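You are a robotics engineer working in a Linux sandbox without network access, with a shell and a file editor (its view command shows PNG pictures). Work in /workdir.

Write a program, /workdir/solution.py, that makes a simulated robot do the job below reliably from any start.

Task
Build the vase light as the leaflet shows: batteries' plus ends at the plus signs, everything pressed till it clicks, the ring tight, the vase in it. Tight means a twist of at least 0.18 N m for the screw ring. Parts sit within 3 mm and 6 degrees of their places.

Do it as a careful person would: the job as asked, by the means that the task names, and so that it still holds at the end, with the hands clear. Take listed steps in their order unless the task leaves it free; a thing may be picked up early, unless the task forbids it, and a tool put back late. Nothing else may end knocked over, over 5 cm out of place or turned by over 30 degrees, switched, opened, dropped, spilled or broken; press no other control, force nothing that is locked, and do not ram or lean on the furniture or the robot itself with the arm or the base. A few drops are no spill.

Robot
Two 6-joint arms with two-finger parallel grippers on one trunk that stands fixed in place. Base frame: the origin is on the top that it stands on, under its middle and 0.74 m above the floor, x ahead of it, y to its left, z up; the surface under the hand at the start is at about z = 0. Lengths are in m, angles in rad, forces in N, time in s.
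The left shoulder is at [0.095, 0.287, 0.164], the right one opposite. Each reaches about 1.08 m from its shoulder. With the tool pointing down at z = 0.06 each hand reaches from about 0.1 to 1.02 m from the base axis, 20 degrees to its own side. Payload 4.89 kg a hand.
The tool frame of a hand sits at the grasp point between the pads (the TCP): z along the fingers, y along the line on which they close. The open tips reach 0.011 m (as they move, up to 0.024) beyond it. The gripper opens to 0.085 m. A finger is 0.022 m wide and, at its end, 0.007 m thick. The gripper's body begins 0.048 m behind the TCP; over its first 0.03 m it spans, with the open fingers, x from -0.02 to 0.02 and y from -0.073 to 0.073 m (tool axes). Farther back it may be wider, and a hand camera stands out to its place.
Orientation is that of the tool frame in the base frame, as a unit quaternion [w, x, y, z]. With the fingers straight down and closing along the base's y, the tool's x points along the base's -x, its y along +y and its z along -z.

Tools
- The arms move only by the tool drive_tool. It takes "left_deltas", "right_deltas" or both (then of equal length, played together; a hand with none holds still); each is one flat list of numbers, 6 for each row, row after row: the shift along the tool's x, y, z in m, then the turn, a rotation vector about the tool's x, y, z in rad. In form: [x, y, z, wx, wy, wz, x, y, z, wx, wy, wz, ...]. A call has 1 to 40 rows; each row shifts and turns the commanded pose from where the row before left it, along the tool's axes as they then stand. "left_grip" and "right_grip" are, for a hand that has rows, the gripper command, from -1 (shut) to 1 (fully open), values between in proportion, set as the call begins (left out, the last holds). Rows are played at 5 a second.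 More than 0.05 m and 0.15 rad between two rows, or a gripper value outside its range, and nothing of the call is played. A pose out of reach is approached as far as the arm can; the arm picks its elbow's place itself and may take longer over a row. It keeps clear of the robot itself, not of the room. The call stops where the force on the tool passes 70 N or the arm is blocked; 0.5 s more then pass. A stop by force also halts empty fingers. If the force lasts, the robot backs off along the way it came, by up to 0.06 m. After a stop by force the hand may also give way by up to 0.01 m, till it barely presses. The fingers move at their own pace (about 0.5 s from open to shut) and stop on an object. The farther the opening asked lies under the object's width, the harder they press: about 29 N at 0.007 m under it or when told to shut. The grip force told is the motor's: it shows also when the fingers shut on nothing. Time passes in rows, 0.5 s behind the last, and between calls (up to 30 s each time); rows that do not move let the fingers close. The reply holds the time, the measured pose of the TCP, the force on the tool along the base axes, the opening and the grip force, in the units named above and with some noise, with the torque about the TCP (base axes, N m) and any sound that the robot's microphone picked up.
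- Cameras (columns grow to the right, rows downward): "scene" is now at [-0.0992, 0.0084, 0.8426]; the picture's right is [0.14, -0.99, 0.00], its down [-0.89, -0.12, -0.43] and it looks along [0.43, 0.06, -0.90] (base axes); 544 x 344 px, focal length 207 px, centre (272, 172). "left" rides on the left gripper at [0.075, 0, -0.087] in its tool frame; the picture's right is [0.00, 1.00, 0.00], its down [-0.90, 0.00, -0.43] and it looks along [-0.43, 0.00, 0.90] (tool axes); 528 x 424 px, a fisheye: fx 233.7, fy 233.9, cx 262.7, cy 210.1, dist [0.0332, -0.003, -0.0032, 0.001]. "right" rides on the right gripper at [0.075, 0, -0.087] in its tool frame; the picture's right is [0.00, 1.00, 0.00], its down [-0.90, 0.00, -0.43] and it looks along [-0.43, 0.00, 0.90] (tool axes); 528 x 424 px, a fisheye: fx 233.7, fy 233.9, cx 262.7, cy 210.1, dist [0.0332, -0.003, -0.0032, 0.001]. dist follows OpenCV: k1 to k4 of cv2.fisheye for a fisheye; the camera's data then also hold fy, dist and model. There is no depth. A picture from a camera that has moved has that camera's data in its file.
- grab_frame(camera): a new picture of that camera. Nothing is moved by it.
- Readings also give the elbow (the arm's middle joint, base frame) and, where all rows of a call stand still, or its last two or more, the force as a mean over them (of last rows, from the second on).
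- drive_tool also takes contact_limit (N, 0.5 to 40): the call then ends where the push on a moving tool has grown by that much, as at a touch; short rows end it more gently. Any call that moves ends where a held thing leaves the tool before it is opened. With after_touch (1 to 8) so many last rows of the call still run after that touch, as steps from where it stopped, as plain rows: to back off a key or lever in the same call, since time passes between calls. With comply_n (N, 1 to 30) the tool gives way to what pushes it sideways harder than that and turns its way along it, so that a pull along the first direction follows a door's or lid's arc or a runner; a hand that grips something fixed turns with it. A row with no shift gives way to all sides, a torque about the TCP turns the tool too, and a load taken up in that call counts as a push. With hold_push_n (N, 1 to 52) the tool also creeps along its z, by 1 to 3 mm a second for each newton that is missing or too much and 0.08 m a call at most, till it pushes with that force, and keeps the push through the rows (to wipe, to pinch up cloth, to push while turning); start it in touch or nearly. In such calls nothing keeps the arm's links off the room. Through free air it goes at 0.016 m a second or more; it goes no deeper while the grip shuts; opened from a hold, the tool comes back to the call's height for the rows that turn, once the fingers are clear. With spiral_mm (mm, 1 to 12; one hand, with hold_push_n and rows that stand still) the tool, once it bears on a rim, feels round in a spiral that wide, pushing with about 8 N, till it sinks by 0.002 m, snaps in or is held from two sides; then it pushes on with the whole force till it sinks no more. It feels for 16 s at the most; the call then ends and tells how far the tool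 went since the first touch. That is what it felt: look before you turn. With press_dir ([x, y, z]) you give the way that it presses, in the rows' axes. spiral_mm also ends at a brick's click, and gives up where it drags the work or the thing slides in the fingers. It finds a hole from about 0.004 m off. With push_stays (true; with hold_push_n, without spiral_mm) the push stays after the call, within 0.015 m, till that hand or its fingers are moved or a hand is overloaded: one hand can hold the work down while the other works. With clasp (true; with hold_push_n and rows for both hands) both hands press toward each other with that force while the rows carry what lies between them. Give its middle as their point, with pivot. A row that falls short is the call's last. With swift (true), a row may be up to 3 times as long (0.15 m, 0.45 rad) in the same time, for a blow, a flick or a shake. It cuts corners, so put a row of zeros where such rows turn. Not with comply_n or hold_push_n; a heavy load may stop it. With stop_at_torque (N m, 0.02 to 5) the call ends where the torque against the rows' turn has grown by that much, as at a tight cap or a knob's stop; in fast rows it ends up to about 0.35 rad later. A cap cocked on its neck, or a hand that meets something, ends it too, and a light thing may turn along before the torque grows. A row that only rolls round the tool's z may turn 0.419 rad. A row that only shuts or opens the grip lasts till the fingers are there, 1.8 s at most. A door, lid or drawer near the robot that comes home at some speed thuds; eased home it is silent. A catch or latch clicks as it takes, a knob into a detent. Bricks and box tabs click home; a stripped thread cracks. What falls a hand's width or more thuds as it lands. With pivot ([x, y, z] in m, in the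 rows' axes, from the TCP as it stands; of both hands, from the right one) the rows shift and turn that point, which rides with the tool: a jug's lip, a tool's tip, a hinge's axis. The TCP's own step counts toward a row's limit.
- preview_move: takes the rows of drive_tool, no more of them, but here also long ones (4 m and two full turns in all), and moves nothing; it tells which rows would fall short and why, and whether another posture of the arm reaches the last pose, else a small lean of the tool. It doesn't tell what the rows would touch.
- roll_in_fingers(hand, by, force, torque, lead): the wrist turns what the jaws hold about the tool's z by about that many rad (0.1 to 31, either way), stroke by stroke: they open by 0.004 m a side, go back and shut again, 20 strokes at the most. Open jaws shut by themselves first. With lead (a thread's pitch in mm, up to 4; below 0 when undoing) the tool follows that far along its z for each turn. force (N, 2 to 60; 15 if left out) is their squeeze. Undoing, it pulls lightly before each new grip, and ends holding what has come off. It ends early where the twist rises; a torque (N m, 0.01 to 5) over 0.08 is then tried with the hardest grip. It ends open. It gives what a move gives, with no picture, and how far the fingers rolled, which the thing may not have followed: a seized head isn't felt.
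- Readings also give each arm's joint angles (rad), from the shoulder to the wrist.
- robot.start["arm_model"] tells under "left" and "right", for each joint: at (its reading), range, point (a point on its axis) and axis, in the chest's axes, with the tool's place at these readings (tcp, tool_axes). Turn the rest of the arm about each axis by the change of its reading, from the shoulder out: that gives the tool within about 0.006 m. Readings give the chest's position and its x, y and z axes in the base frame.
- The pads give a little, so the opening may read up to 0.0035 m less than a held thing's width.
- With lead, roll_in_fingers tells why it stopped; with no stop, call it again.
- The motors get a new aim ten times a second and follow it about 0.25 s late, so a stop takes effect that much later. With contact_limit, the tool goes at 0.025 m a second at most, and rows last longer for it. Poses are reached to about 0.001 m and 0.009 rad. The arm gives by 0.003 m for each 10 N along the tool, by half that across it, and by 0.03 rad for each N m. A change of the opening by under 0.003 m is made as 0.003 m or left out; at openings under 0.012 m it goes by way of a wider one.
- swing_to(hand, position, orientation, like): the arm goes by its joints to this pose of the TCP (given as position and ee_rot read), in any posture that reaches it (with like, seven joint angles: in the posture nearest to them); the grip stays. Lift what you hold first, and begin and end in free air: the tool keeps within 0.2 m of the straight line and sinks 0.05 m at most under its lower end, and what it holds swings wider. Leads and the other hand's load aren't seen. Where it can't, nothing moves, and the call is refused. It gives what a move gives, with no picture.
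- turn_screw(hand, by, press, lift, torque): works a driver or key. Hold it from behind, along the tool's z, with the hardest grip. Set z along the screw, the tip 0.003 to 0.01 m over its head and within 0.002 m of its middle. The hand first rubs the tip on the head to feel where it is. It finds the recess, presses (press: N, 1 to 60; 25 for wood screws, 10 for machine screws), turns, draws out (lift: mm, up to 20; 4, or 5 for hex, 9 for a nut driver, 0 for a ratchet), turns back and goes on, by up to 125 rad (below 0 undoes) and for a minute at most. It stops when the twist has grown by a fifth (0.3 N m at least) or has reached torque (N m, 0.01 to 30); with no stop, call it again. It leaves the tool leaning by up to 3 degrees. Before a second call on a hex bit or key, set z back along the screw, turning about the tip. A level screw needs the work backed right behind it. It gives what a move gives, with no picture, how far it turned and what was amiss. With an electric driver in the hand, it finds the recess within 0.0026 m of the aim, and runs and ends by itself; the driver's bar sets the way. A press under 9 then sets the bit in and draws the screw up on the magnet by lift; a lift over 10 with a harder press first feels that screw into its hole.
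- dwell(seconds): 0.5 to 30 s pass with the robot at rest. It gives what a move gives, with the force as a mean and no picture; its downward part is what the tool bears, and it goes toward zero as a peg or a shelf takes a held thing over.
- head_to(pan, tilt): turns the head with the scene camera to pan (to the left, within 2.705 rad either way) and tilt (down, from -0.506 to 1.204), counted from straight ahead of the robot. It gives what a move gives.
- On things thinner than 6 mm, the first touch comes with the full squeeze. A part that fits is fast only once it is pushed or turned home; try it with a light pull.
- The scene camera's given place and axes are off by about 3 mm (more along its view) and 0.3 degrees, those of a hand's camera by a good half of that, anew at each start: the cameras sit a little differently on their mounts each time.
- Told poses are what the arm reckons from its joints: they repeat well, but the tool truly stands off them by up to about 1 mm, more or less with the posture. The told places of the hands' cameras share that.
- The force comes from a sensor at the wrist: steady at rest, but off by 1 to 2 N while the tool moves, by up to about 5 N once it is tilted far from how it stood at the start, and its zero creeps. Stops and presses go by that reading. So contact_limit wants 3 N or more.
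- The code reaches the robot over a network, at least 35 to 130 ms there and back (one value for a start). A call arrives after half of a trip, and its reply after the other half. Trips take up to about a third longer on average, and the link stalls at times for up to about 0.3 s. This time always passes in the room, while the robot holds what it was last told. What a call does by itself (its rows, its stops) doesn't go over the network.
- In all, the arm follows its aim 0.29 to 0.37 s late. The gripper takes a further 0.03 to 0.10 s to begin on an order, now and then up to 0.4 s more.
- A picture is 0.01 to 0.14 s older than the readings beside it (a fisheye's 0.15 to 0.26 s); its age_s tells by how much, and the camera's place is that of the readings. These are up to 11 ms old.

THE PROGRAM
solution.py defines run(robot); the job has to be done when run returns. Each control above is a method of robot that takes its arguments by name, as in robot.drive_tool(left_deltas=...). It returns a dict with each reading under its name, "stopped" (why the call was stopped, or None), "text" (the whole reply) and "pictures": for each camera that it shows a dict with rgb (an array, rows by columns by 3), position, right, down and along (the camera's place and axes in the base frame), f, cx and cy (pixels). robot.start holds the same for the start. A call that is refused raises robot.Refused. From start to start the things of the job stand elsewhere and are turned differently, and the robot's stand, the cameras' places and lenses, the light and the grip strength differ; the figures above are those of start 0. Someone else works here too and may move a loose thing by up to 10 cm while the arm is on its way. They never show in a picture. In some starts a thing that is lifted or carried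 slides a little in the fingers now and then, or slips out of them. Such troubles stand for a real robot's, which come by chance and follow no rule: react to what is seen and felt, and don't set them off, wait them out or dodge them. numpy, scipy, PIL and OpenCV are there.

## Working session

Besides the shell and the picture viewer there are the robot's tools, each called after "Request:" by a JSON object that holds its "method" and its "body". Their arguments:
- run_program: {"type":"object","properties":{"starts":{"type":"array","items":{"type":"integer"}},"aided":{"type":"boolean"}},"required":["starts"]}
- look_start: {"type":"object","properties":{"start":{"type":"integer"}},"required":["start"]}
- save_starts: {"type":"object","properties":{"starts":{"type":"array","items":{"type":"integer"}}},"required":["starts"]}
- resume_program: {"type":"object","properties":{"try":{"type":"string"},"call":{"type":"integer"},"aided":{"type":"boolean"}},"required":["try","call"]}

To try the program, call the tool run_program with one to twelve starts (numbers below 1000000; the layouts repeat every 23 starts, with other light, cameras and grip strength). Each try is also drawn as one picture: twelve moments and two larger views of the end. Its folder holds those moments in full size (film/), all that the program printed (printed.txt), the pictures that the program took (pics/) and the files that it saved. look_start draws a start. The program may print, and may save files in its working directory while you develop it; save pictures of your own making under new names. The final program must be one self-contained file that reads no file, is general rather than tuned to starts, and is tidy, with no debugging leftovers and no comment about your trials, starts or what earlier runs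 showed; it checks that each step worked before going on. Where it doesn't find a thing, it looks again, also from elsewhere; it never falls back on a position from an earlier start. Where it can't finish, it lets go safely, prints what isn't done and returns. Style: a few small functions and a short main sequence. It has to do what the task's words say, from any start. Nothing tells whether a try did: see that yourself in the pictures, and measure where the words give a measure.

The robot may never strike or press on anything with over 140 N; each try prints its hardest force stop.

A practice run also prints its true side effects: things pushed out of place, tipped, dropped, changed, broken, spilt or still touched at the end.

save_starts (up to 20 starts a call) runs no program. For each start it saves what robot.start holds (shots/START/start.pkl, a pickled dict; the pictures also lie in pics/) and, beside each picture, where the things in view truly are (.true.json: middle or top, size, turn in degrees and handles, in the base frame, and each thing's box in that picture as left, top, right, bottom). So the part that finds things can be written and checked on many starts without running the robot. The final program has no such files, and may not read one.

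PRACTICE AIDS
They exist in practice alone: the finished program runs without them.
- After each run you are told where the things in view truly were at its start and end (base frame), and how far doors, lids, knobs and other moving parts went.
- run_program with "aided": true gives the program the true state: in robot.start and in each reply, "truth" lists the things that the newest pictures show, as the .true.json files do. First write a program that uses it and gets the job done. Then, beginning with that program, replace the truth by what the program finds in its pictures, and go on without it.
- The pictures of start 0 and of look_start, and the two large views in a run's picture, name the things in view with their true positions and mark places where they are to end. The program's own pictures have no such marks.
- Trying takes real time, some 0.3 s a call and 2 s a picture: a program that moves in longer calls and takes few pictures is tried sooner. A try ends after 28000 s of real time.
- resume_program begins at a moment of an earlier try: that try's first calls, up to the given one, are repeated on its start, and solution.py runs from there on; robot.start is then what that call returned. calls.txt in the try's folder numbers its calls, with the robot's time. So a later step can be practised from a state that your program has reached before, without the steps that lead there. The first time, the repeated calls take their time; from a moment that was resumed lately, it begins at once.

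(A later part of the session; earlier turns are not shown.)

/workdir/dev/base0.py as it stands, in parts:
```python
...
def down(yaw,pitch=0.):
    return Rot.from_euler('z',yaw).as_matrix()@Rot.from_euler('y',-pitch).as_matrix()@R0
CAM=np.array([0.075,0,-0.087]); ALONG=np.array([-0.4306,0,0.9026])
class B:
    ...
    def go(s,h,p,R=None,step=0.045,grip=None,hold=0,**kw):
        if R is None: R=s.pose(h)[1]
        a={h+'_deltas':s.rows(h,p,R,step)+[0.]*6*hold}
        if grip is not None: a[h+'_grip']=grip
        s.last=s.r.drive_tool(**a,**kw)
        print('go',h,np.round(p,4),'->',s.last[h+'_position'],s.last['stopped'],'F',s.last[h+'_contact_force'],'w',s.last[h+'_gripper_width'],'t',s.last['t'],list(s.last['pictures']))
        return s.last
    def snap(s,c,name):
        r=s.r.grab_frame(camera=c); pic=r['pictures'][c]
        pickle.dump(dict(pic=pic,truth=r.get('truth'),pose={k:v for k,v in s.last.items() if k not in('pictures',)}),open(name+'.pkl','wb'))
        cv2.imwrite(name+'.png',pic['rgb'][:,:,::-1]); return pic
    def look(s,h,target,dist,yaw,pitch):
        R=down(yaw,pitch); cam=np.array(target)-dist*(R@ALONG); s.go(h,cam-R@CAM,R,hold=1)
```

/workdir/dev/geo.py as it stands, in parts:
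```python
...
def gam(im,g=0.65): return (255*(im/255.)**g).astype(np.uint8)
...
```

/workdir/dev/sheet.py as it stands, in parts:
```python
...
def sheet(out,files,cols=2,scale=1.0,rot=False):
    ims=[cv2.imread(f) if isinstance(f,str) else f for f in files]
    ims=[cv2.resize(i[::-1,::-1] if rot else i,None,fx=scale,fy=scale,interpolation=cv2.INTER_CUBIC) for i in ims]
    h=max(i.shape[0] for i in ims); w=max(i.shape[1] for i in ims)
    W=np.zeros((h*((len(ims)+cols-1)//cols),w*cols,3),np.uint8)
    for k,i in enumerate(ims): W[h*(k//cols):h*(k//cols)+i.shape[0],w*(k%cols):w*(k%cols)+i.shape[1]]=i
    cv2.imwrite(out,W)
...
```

View /workdir/pics/a.png

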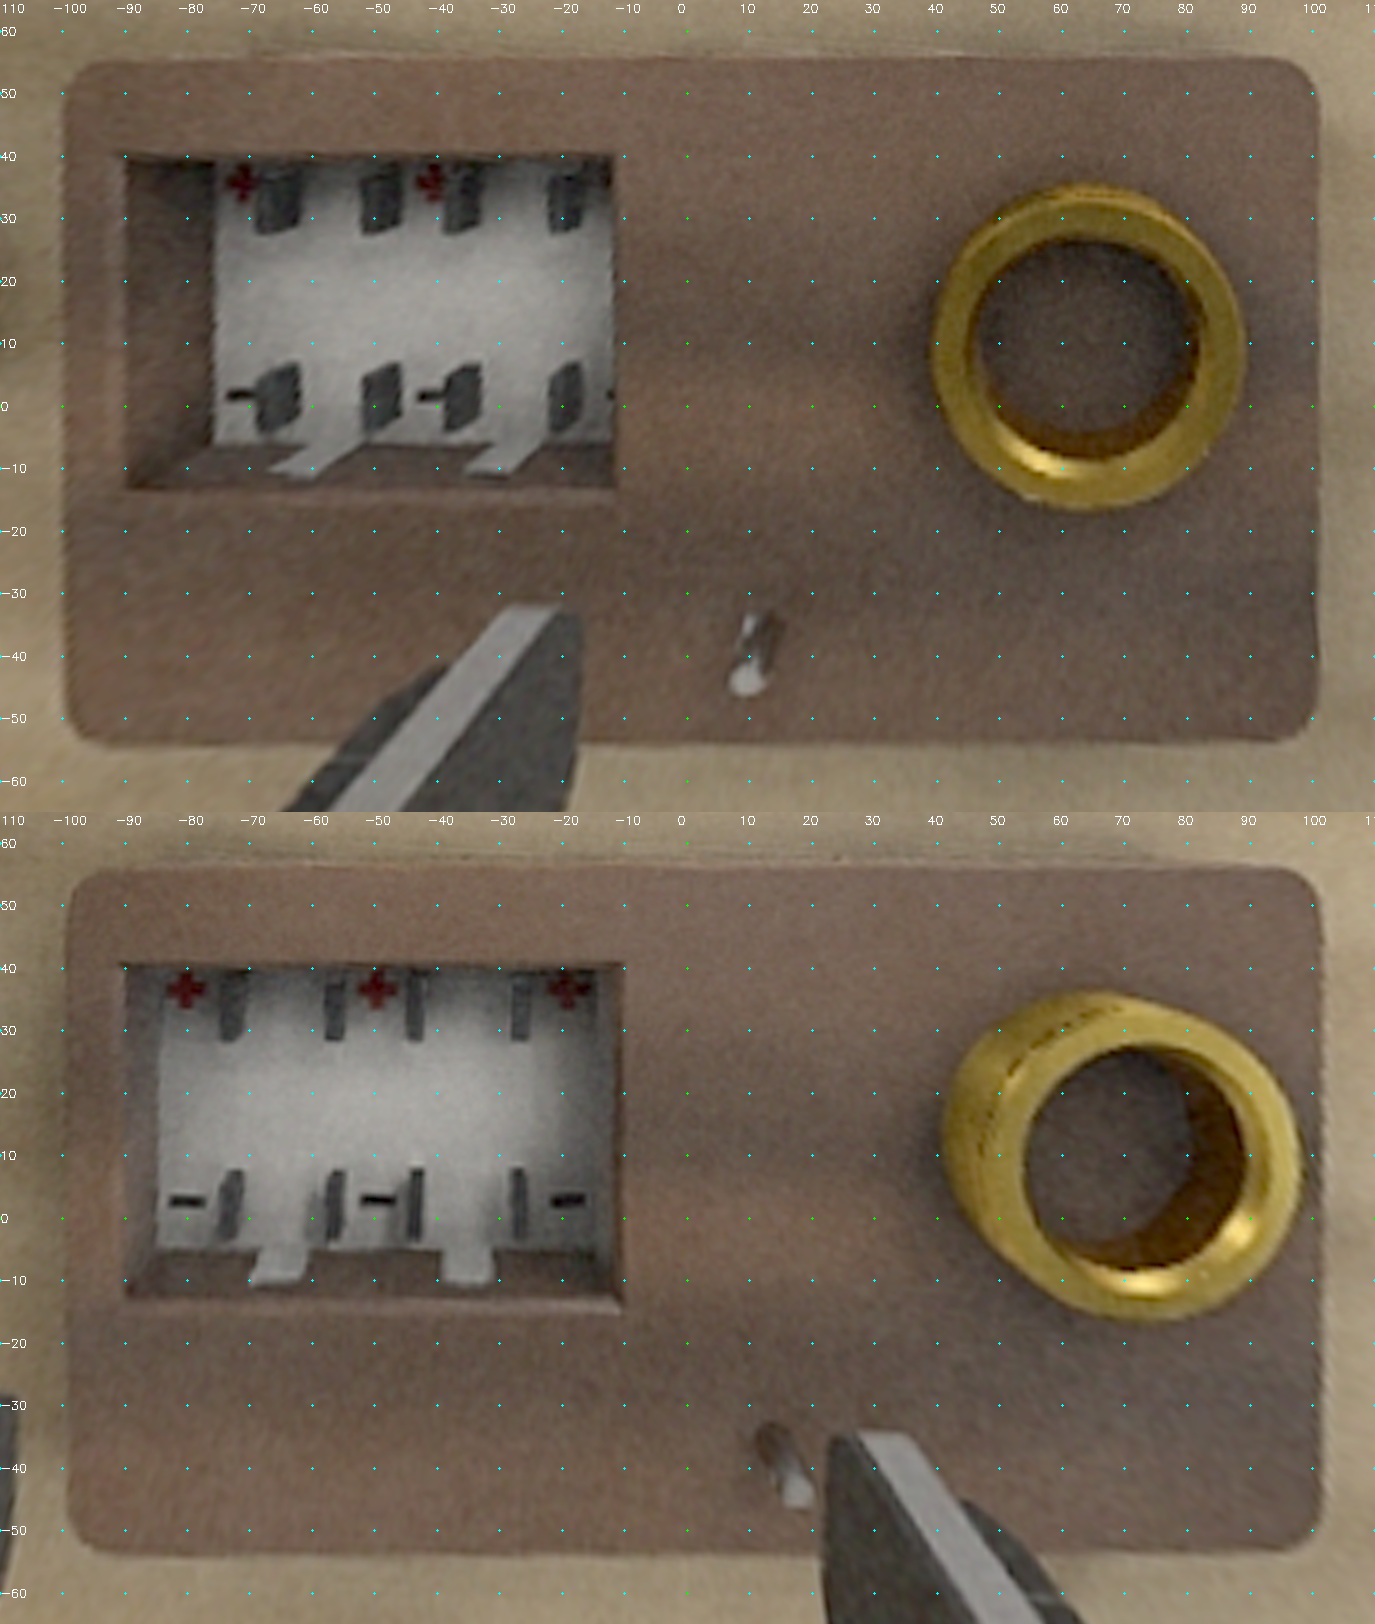

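View /workdir/runs/004_start0/film.png

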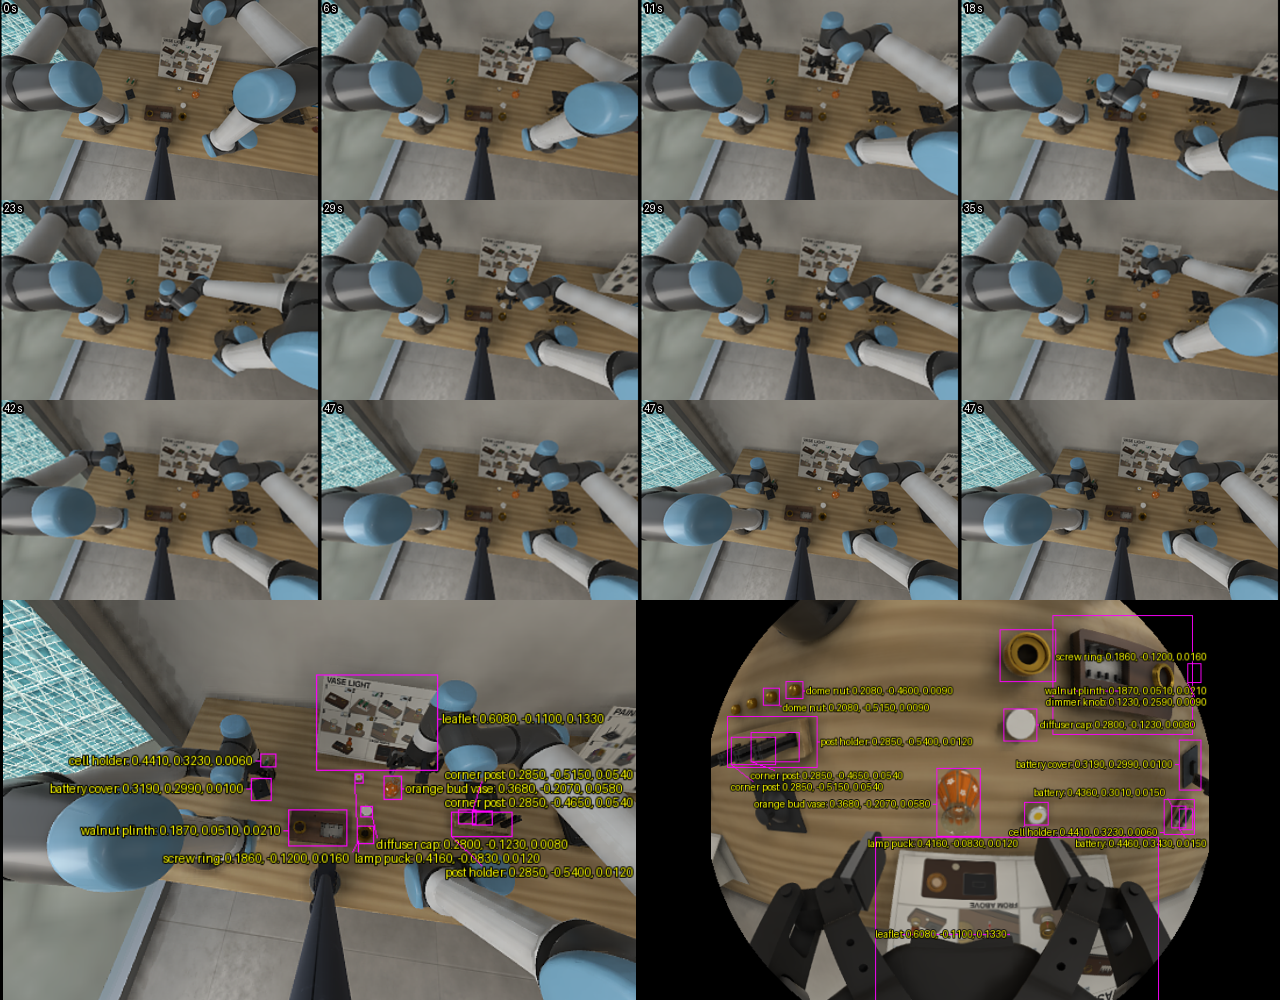

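```bash
cd /workdir; cat dev/base0.py > solution.py; cat >> solution.py <<'E'
def Rx(a): return Rot.from_euler('x',a).as_matrix()
def run(robot):
    b=B(robot)
    b.go('right',[0.35,-0.25,0.33],down(0))
    b.go('left',[0.35,0.3,0.3],down(0))
    # plinth from several sides
    c,s=np.cos(np.radians(93)),np.sin(np.radians(93))
    def L(u,v,z): return [0.187+c*u-s*v,0.051+s*u+c*v,z]
    k=0
    for t,d,yaw,pitch in [(L(-.05,.013,.03),.15,0,-0.44),(L(-.05,.013,.03),.14,0,0.1),(L(-.05,.013,.03),.14,np.pi/2,0),(L(-.05,.013,.03),.14,2.8,0),(L(.012,-.036,.04),.125,2.8,0),(L(.012,-.036,.04),.125,1.57,0),(L(.012,-.036,.04),.125,0,0),(L(.012,-.036,.04),.13,0,-0.44),(L(.062,.012,.04),.14,1.57,0.5),(L(.062,.012,.04),.14,0,-0.44)]:
        b.look('right',t,d,yaw,pitch); b.snap('right',f'pl{k}'); k+=1
    b.go('right',[0.2,0.0,0.25],down(0))
    b.go('right',[0.35,-0.25,0.3],down(0))
    def show(h,name,p,yaw,zg,w):
        o='left' if h=='right' else 'right'; sg=1 if h=='left' else -1
        b.go(h,[p[0],p[1],0.2],down(yaw),grip=w)
        b.look(h,[p[0],p[1],zg],0.14 if zg<0.05 else 0.2,yaw,0); b.snap(h,name+'_top')
        b.go(h,[p[0],p[1],zg+0.03],down(yaw))
        b.go(h,[p[0],p[1],zg],down(yaw),step=0.01,hold=1)
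        b.go(h,[p[0],p[1],zg],down(yaw),grip=-1,hold=4)
        b.go(h,[p[0],p[1],0.25],down(yaw)); b.snap(h,name+'_held')
        P=np.array([0.33,0.0+sg*0.04,0.33])
        b.go(h,P+[0,sg*0.1,0],down(0))
        b.go(h,P,Rx(-sg*1.35)@down(0))
        Rv=Rx(sg*1.25)@down(sg*np.pi/2)
        cam=P+[0,-sg*0.01,0]-(0.135 if zg<0.05 else 0.23)*(Rv@ALONG)
        b.go(o,cam-Rv@CAM+[0,-sg*0.1,0],Rv,grip=1)
        b.go(o,cam-Rv@CAM,Rv,hold=1); b.snap(o,name+'_under')
        b.go(h,P,Rx(-sg*0.6)@down(0),hold=1); b.snap(o,name+'_obl')
        b.go(h,P,down(sg*0.0),hold=1); b.snap(o,name+'_side')
        b.go(h,P,down(-sg*1.57),hold=1); b.snap(o,name+'_side2')
        b.go(o,[0.33,-sg*0.3,0.33],down(0))
        b.go(h,[p[0],p[1],0.25],down(yaw))
        b.go(h,[p[0],p[1],zg+0.02],down(yaw))
        b.go(h,[p[0],p[1],zg+0.0005],down(yaw),step=0.005,hold=1)
        b.go(h,[p[0],p[1],zg+0.0005],down(yaw),grip=w,hold=3)
        b.go(h,[p[0],p[1],0.25],down(yaw))
        b.go(h,[0.33,sg*0.3,0.3],down(0))
    show('right','puck',[0.416,-0.083],0,0.021,0.3)
    show('right','cap',[0.28,-0.123],0,0.021,0.5)
    show('right','ring',[0.186,-0.12],0,0.028,1)
    show('right','knob',[0.123,0.259],0.6,0.022,0.1)
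    show('left','cover',[0.319,0.299],np.radians(30),0.028,0.)
    show('left','bat',[0.446,0.343],np.radians(-14),0.027,-0.35)
    show('right','vase',[0.368,-0.207],0,0.10,1)
E
```

```text
(no output)
```

Request:
{"method": "run_program", "body": {"starts": [0], "aided": true}}

```text
start 0: the program crashed; ended at 197 s after 125 calls; force stops 1, the hardest at 70 N; side effects: none; picture: runs/005_start0/film.png
truly, at the start (base frame, m): walnut plinth middle [0.187, 0.051, 0.021], turned 93.0 degrees; diffuser cap middle [0.28, -0.123, 0.008], turned -128.0 degrees; orange bud vase middle [0.368, -0.207, 0.058], turned -107.0 degrees; battery middle [0.446, 0.343, 0.015], turned -104.0 degrees; battery middle [0.436, 0.301, 0.015], turned -104.0 degrees; battery cover middle [0.319, 0.299, 0.01], turned 30.0 degrees; lamp puck middle [0.416, -0.083, 0.012], turned 98.0 degrees; screw ring middle [0.186, -0.12, 0.016], turned -94.0 degrees; dimmer knob middle [0.123, 0.259, 0.009], turned -167.0 degrees; leaflet middle [0.608, -0.11, 0.133], turned -94.0 degrees; cell holder middle [0.441, 0.323, 0.006], turned -104.0 degrees
truly, at the end (base frame, m): walnut plinth middle [0.187, 0.051, 0.021], turned 93.0 degrees; diffuser cap middle [0.279, -0.124, 0.008], turned -128.0 degrees; orange bud vase middle [0.368, -0.207, 0.058], turned -107.0 degrees; battery cover middle [0.319, 0.299, 0.01], turned 30.0 degrees; lamp puck middle [0.417, -0.083, 0.012], turned 98.0 degrees; screw ring middle [0.187, -0.12, 0.016], turned -94.0 degrees; cell holder middle [0.441, 0.323, 0.006], turned -104.0 degrees
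[0.123 0.259 0.2  ] -> [0.1505, 0.187, 0.2116] None F [0.1, 0.3, 0.2] w 0.0472 t 165.6 []
go right [0.1351 0.2673 0.0614] -> [0.1491, 0.1945, 0.198] None F [0.0, 0.4, 0.6] w 0.0472 t 166.5 []
go right [0.123 0.259 0.052] -> [0.149, 0.1945, 0.1979] None F [0.2, 0.4, 0.3] w 0.0472 t 167.5 []
go right [0.123 0.259 0.022] -> [0.149, 0.1945, 0.1979] None F [-0.1, 0.4, 0.5] w 0.0472 t 168.4 []
go right [0.123 0.259 0.022] -> [0.149, 0.1945, 0.1979] None F [-0.1, -0.1, 0.7] w 0.0 t 170.1 []
go right [0.123 0.259 0.25 ] -> [0.1326, 0.2343, 0.2299] None F [0.0, 0.1, 0.6] w 0.0 t 171.2 []
go right [ 0.33 -0.14  0.33] -> [0.3296, -0.1395, 0.3306] None F [-0.3, -0.3, 0.1] w 0.0 t 174.0 []
go right [ 0.33 -0.04  0.33] -> [0.3298, -0.0402, 0.3299] None F [-1.2, -1.1, 3.7] w 0.0 t 176.8 []
go left [0.33   0.0978 0.357 ] -> [0.3313, 0.0976, 0.3559] None F [-2.2, -1.1, 0.1] w 0.085 t 180.3 []
go left [ 0.33   -0.0022  0.357 ] -> [0.3296, -0.0028, 0.3575] None F [-1.9, -1.0, 0.1] w 0.085 t 181.8 []
go right [ 0.33 -0.04  0.33] -> [0.3309, -0.04, 0.3299] None F [-1.2, -0.5, 1.3] w 0.0 t 184.1 []
go right [ 0.33 -0.04  0.33] -> [0.3294, -0.0404, 0.3299] None F [-0.2, -0.1, -0.4] w 0.0 t 186.1 []
go right [ 0.33 -0.04  0.33] -> [0.3302, -0.0398, 0.3296] None F [-0.3, -0.1, 0.6] w 0.0 t 189.5 []
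go left [0.33 0.3  0.33] -> [0.3299, 0.2995, 0.329] None F [-0.4, -0.6, 0.5] w 0.085 t 193.1 []
go right [0.123 0.259 0.25 ] -> [0.1278, 0.2517, 0.2526] None F [-0.2, -0.1, 0.3] w 0.0 t 195.7 []
go right [0.123 0.259 0.042] -> [0.128, 0.2516, 0.2526] None F [-0.5, -0.2, 0.6] w 0.0 t 196.6 []
Traceback (most recent call last):
  File "solution.py", line 76, in run
    show('right','knob',[0.123,0.259],0.6,0.022,0.1)
    ~~~~^^^^^^^^^^^^^^^^^^^^^^^^^^^^^^^^^^^^^^^^^^^^
  File "solution.py", line 69, in show
    b.go(h,[p[0],p[1],zg+0.0005],down(yaw),step=0.005,hold=1)
    ~~~~^^^^^^^^^^^^^^^^^^^^^^^^^^^^^^^^^^^^^^^^^^^^^^^^^^^^^
  File "solution.py", line 26, in go
    s.last=s.r.drive_tool(**a,**kw)
           ~~~~~~~~~~~~~~^^^^^^^^^^
Refused: deltas must be a list of 6 to 240 entries
```

```bash
cd /workdir; R=runs/005_start0; grep -v None $R/printed.txt | head; grep -n "w 0.0[0-7]" $R/printed.txt | cut -c1-150| head -50;  python3 - <<'E'
import sys; sys.path.insert(0,'dev')
from geo import *; from sheet import sheet
R='runs/005_start0/'
sheet('pics/a.png',[gam(cv2.imread(R+f'pl{k}.png'))[80:330,114:414] for k in range(10)],3,2)
sheet('pics/b.png',[gam(cv2.imread(R+f'{n}_{k}.png'))[110:360,140:390] for n in ['puck','cap','ring'] for k in ['held','under','obl','side']],4,1.8)
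E
```

```text
go right [ 0.28  -0.123  0.021] -> [0.2801, -0.1236, 0.0219] stopped in row 2 (right hand): the force on the tool passed its limit at 70 N (the readings are from after the stop); the commanded pose is now the measured one F [0.6, 0.2, 0.4] w 0.0449 t 85.3 []
Traceback (most recent call last):
  File "solution.py", line 76, in run
    show('right','knob',[0.123,0.259],0.6,0.022,0.1)
    ~~~~^^^^^^^^^^^^^^^^^^^^^^^^^^^^^^^^^^^^^^^^^^^^
  File "solution.py", line 69, in show
15:go right [ 0.416 -0.083  0.2  ] -> [0.4162, -0.083, 0.1991] None F [0.2, -0.2, 0.0] w 0.0554 t 37.1 []
16:go right [ 0.4307 -0.083   0.0604] -> [0.4308, -0.0831, 0.0612] None F [-0.2, -0.2, 0.0] w 0.0554 t 38.8 []
17:go right [ 0.416 -0.083  0.051] -> [0.4158, -0.0829, 0.0508] None F [0.3, -0.1, 0.9] w 0.0554 t 40.0 []
18:go right [ 0.416 -0.083  0.021] -> [0.4159, -0.0831, 0.0211] None F [-0.3, -0.5, 0.1] w 0.0554 t 41.6 []
19:go right [ 0.416 -0.083  0.021] -> [0.4162, -0.0826, 0.023] None F [-1.0, -1.1, 6.0] w 0.0316 t 43.3 []
20:go right [ 0.416 -0.083  0.25 ] -> [0.4161, -0.0835, 0.2471] None F [0.0, -0.5, -0.5] w 0.0316 t 45.3 []
21:go right [ 0.33 -0.14  0.33] -> [0.3304, -0.1397, 0.3298] None F [-0.3, -0.1, 0.0] w 0.0316 t 46.7 []
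22:go right [ 0.33 -0.04  0.33] -> [0.3308, -0.0401, 0.3304] None F [-1.5, -0.6, 3.3] w 0.0316 t 49.5 []
25:go right [ 0.33 -0.04  0.33] -> [0.3302, -0.0397, 0.3307] None F [-1.2, -0.4, 1.1] w 0.0316 t 56.8 []
26:go right [ 0.33 -0.04  0.33] -> [0.3301, -0.0395, 0.33] None F [0.3, 0.0, 0.1] w 0.0316 t 58.8 []
27:go right [ 0.33 -0.04  0.33] -> [0.3299, -0.0396, 0.3295] None F [-0.2, -0.4, -0.1] w 0.0316 t 62.2 []
29:go right [ 0.416 -0.083  0.25 ] -> [0.4157, -0.0821, 0.2498] None F [-0.4, -0.3, 0.9] w 0.0316 t 69.0 []
30:go right [ 0.416 -0.083  0.041] -> [0.4148, -0.0836, 0.0414] None F [0.0, -0.7, 0.6] w 0.0316 t 70.7 []
31:go right [ 0.416  -0.083   0.0215] -> [0.416, -0.0838, 0.0231] None F [-1.4, -0.8, 5.4] w 0.0316 t 72.5 []
32:go right [ 0.416  -0.083   0.0215] -> [0.4162, -0.0823, 0.0198] None F [0.2, -0.4, -0.1] w 0.0558 t 74.0 []
33:go right [ 0.416 -0.083  0.25 ] -> [0.4161, -0.0837, 0.2496] None F [-0.1, 0.1, -0.4] w 0.0558 t 76.0 []
34:go right [ 0.33 -0.3   0.3 ] -> [0.3305, -0.2995, 0.3005] None F [-0.7, -0.4, 0.3] w 0.0558 t 77.9 []
35:go right [ 0.28  -0.123  0.2  ] -> [0.2803, -0.1237, 0.1998] None F [-0.5, -0.4, 0.3] w 0.0636 t 79.8 []
36:go right [ 0.2947 -0.123   0.0604] -> [0.2945, -0.1225, 0.0594] None F [-0.1, 0.1, 0.8] w 0.0636 t 81.6 []
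37:go right [ 0.28  -0.123  0.051] -> [0.2804, -0.1235, 0.051] None F [-0.2, -0.3, 0.5] w 0.0636 t 82.6 []
38:go right [ 0.28  -0.123  0.021] -> [0.2801, -0.1236, 0.0213] None F [-0.7, -0.1, 0.8] w 0.0636 t 84.3 []
39:go right [ 0.28  -0.123  0.021] -> [0.2801, -0.1236, 0.0219] stopped in row 2 (right hand): the force on the tool passed its limit at 70 N (the rea
40:go right [ 0.28  -0.123  0.25 ] -> [0.2788, -0.1231, 0.2493] None F [-0.3, 0.1, 0.0] w 0.0449 t 87.2 []
41:go right [ 0.33 -0.14  0.33] -> [0.3303, -0.1401, 0.3304] None F [0.0, -0.2, -0.2] w 0.0449 t 88.6 []
42:go right [ 0.33 -0.04  0.33] -> [0.3302, -0.0404, 0.3304] None F [-0.5, -0.7, 4.2] w 0.0449 t 91.4 []
45:go right [ 0.33 -0.04  0.33] -> [0.3309, -0.0396, 0.3294] None F [-1.0, -0.4, 1.9] w 0.0449 t 98.8 []
46:go right [ 0.33 -0.04  0.33] -> [0.3293, -0.0395, 0.3299] None F [-0.3, 0.4, 0.3] w 0.0449 t 100.8 []
47:go right [ 0.33 -0.04  0.33] -> [0.3301, -0.041, 0.3299] None F [0.3, 0.5, 0.4] w 0.0449 t 104.2 []
49:go right [ 0.28  -0.123  0.25 ] -> [0.2796, -0.1225, 0.2501] None F [0.3, 0.1, 0.8] w 0.0449 t 110.9 []
50:go right [ 0.28  -0.123  0.041] -> [0.2806, -0.1229, 0.0421] None F [-0.1, -0.3, 0.5] w 0.0449 t 112.7 []
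51:go right [ 0.28   -0.123   0.0215] -> [0.2802, -0.123, 0.0217] None F [-0.8, -0.6, 3.7] w 0.0449 t 114.6 []
52:go right [ 0.28   -0.123   0.0215] -> [0.28, -0.123, 0.0206] None F [-0.1, -0.2, 1.0] w 0.0636 t 116.2 []
53:go right [ 0.28  -0.123  0.25 ] -> [0.2795, -0.1239, 0.2496] None F [-0.7, -0.2, 0.3] w 0.0636 t 118.1 []
54:go right [ 0.33 -0.3   0.3 ] -> [0.3303, -0.2993, 0.3001] None F [-0.3, -0.1, 0.3] w 0.0636 t 119.8 []
59:go right [ 0.186 -0.12   0.028] -> [0.1862, -0.1196, 0.0281] None F [-0.1, 0.1, 0.6] w 0.0558 t 127.6 []
60:go right [ 0.186 -0.12   0.25 ] -> [0.1853, -0.1205, 0.2492] None F [0.3, 0.0, -0.4] w 0.0558 t 129.4 []
61:go right [ 0.33 -0.14  0.33] -> [0.3298, -0.1412, 0.3308] None F [-0.6, -0.2, -0.2] w 0.0558 t 131.0 []
62:go right [ 0.33 -0.04  0.33] -> [0.3295, -0.0394, 0.3304] None F [-1.4, -0.1, 2.9] w 0.0558 t 133.7 []
65:go right [ 0.33 -0.04  0.33] -> [0.3305, -0.0401, 0.3301] None F [-1.0, -0.6, 0.9] w 0.0558 t 141.0 []
66:go right [ 0.33 -0.04  0.33] -> [0.3299, -0.0397, 0.3299] None F [-0.4, -0.5, -0.7] w 0.0558 t 143.0 []
67:go right [ 0.33 -0.04  0.33] -> [0.33, -0.0399, 0.3297] None F [0.4, 0.1, -0.3] w 0.0558 t 146.6 []
69:go right [ 0.186 -0.12   0.25 ] -> [0.187, -0.1206, 0.2503] None F [0.1, 0.5, -1.0] w 0.0558 t 153.3 []
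70:go right [ 0.186 -0.12   0.048] -> [0.1853, -0.1203, 0.048] None F [0.4, -0.2, -0.6] w 0.0558 t 155.2 []
71:go right [ 0.186  -0.12    0.0285] -> [0.1868, -0.12, 0.0285] None F [0.9, -0.6, 3.1] w 0.0558 t 156.9 []
75:go right [0.123 0.259 0.2  ] -> [0.1505, 0.187, 0.2116] None F [0.1, 0.3, 0.2] w 0.0472 t 165.6 []
76:go right [0.1351 0.2673 0.0614] -> [0.1491, 0.1945, 0.198] None F [0.0, 0.4, 0.6] w 0.0472 t 166.5 []
77:go right [0.123 0.259 0.052] -> [0.149, 0.1945, 0.1979] None F [0.2, 0.4, 0.3] w 0.0472 t 167.5 []
78:go right [0.123 0.259 0.022] -> [0.149, 0.1945, 0.1979] None F [-0.1, 0.4, 0.5] w 0.0472 t 168.4 []
```

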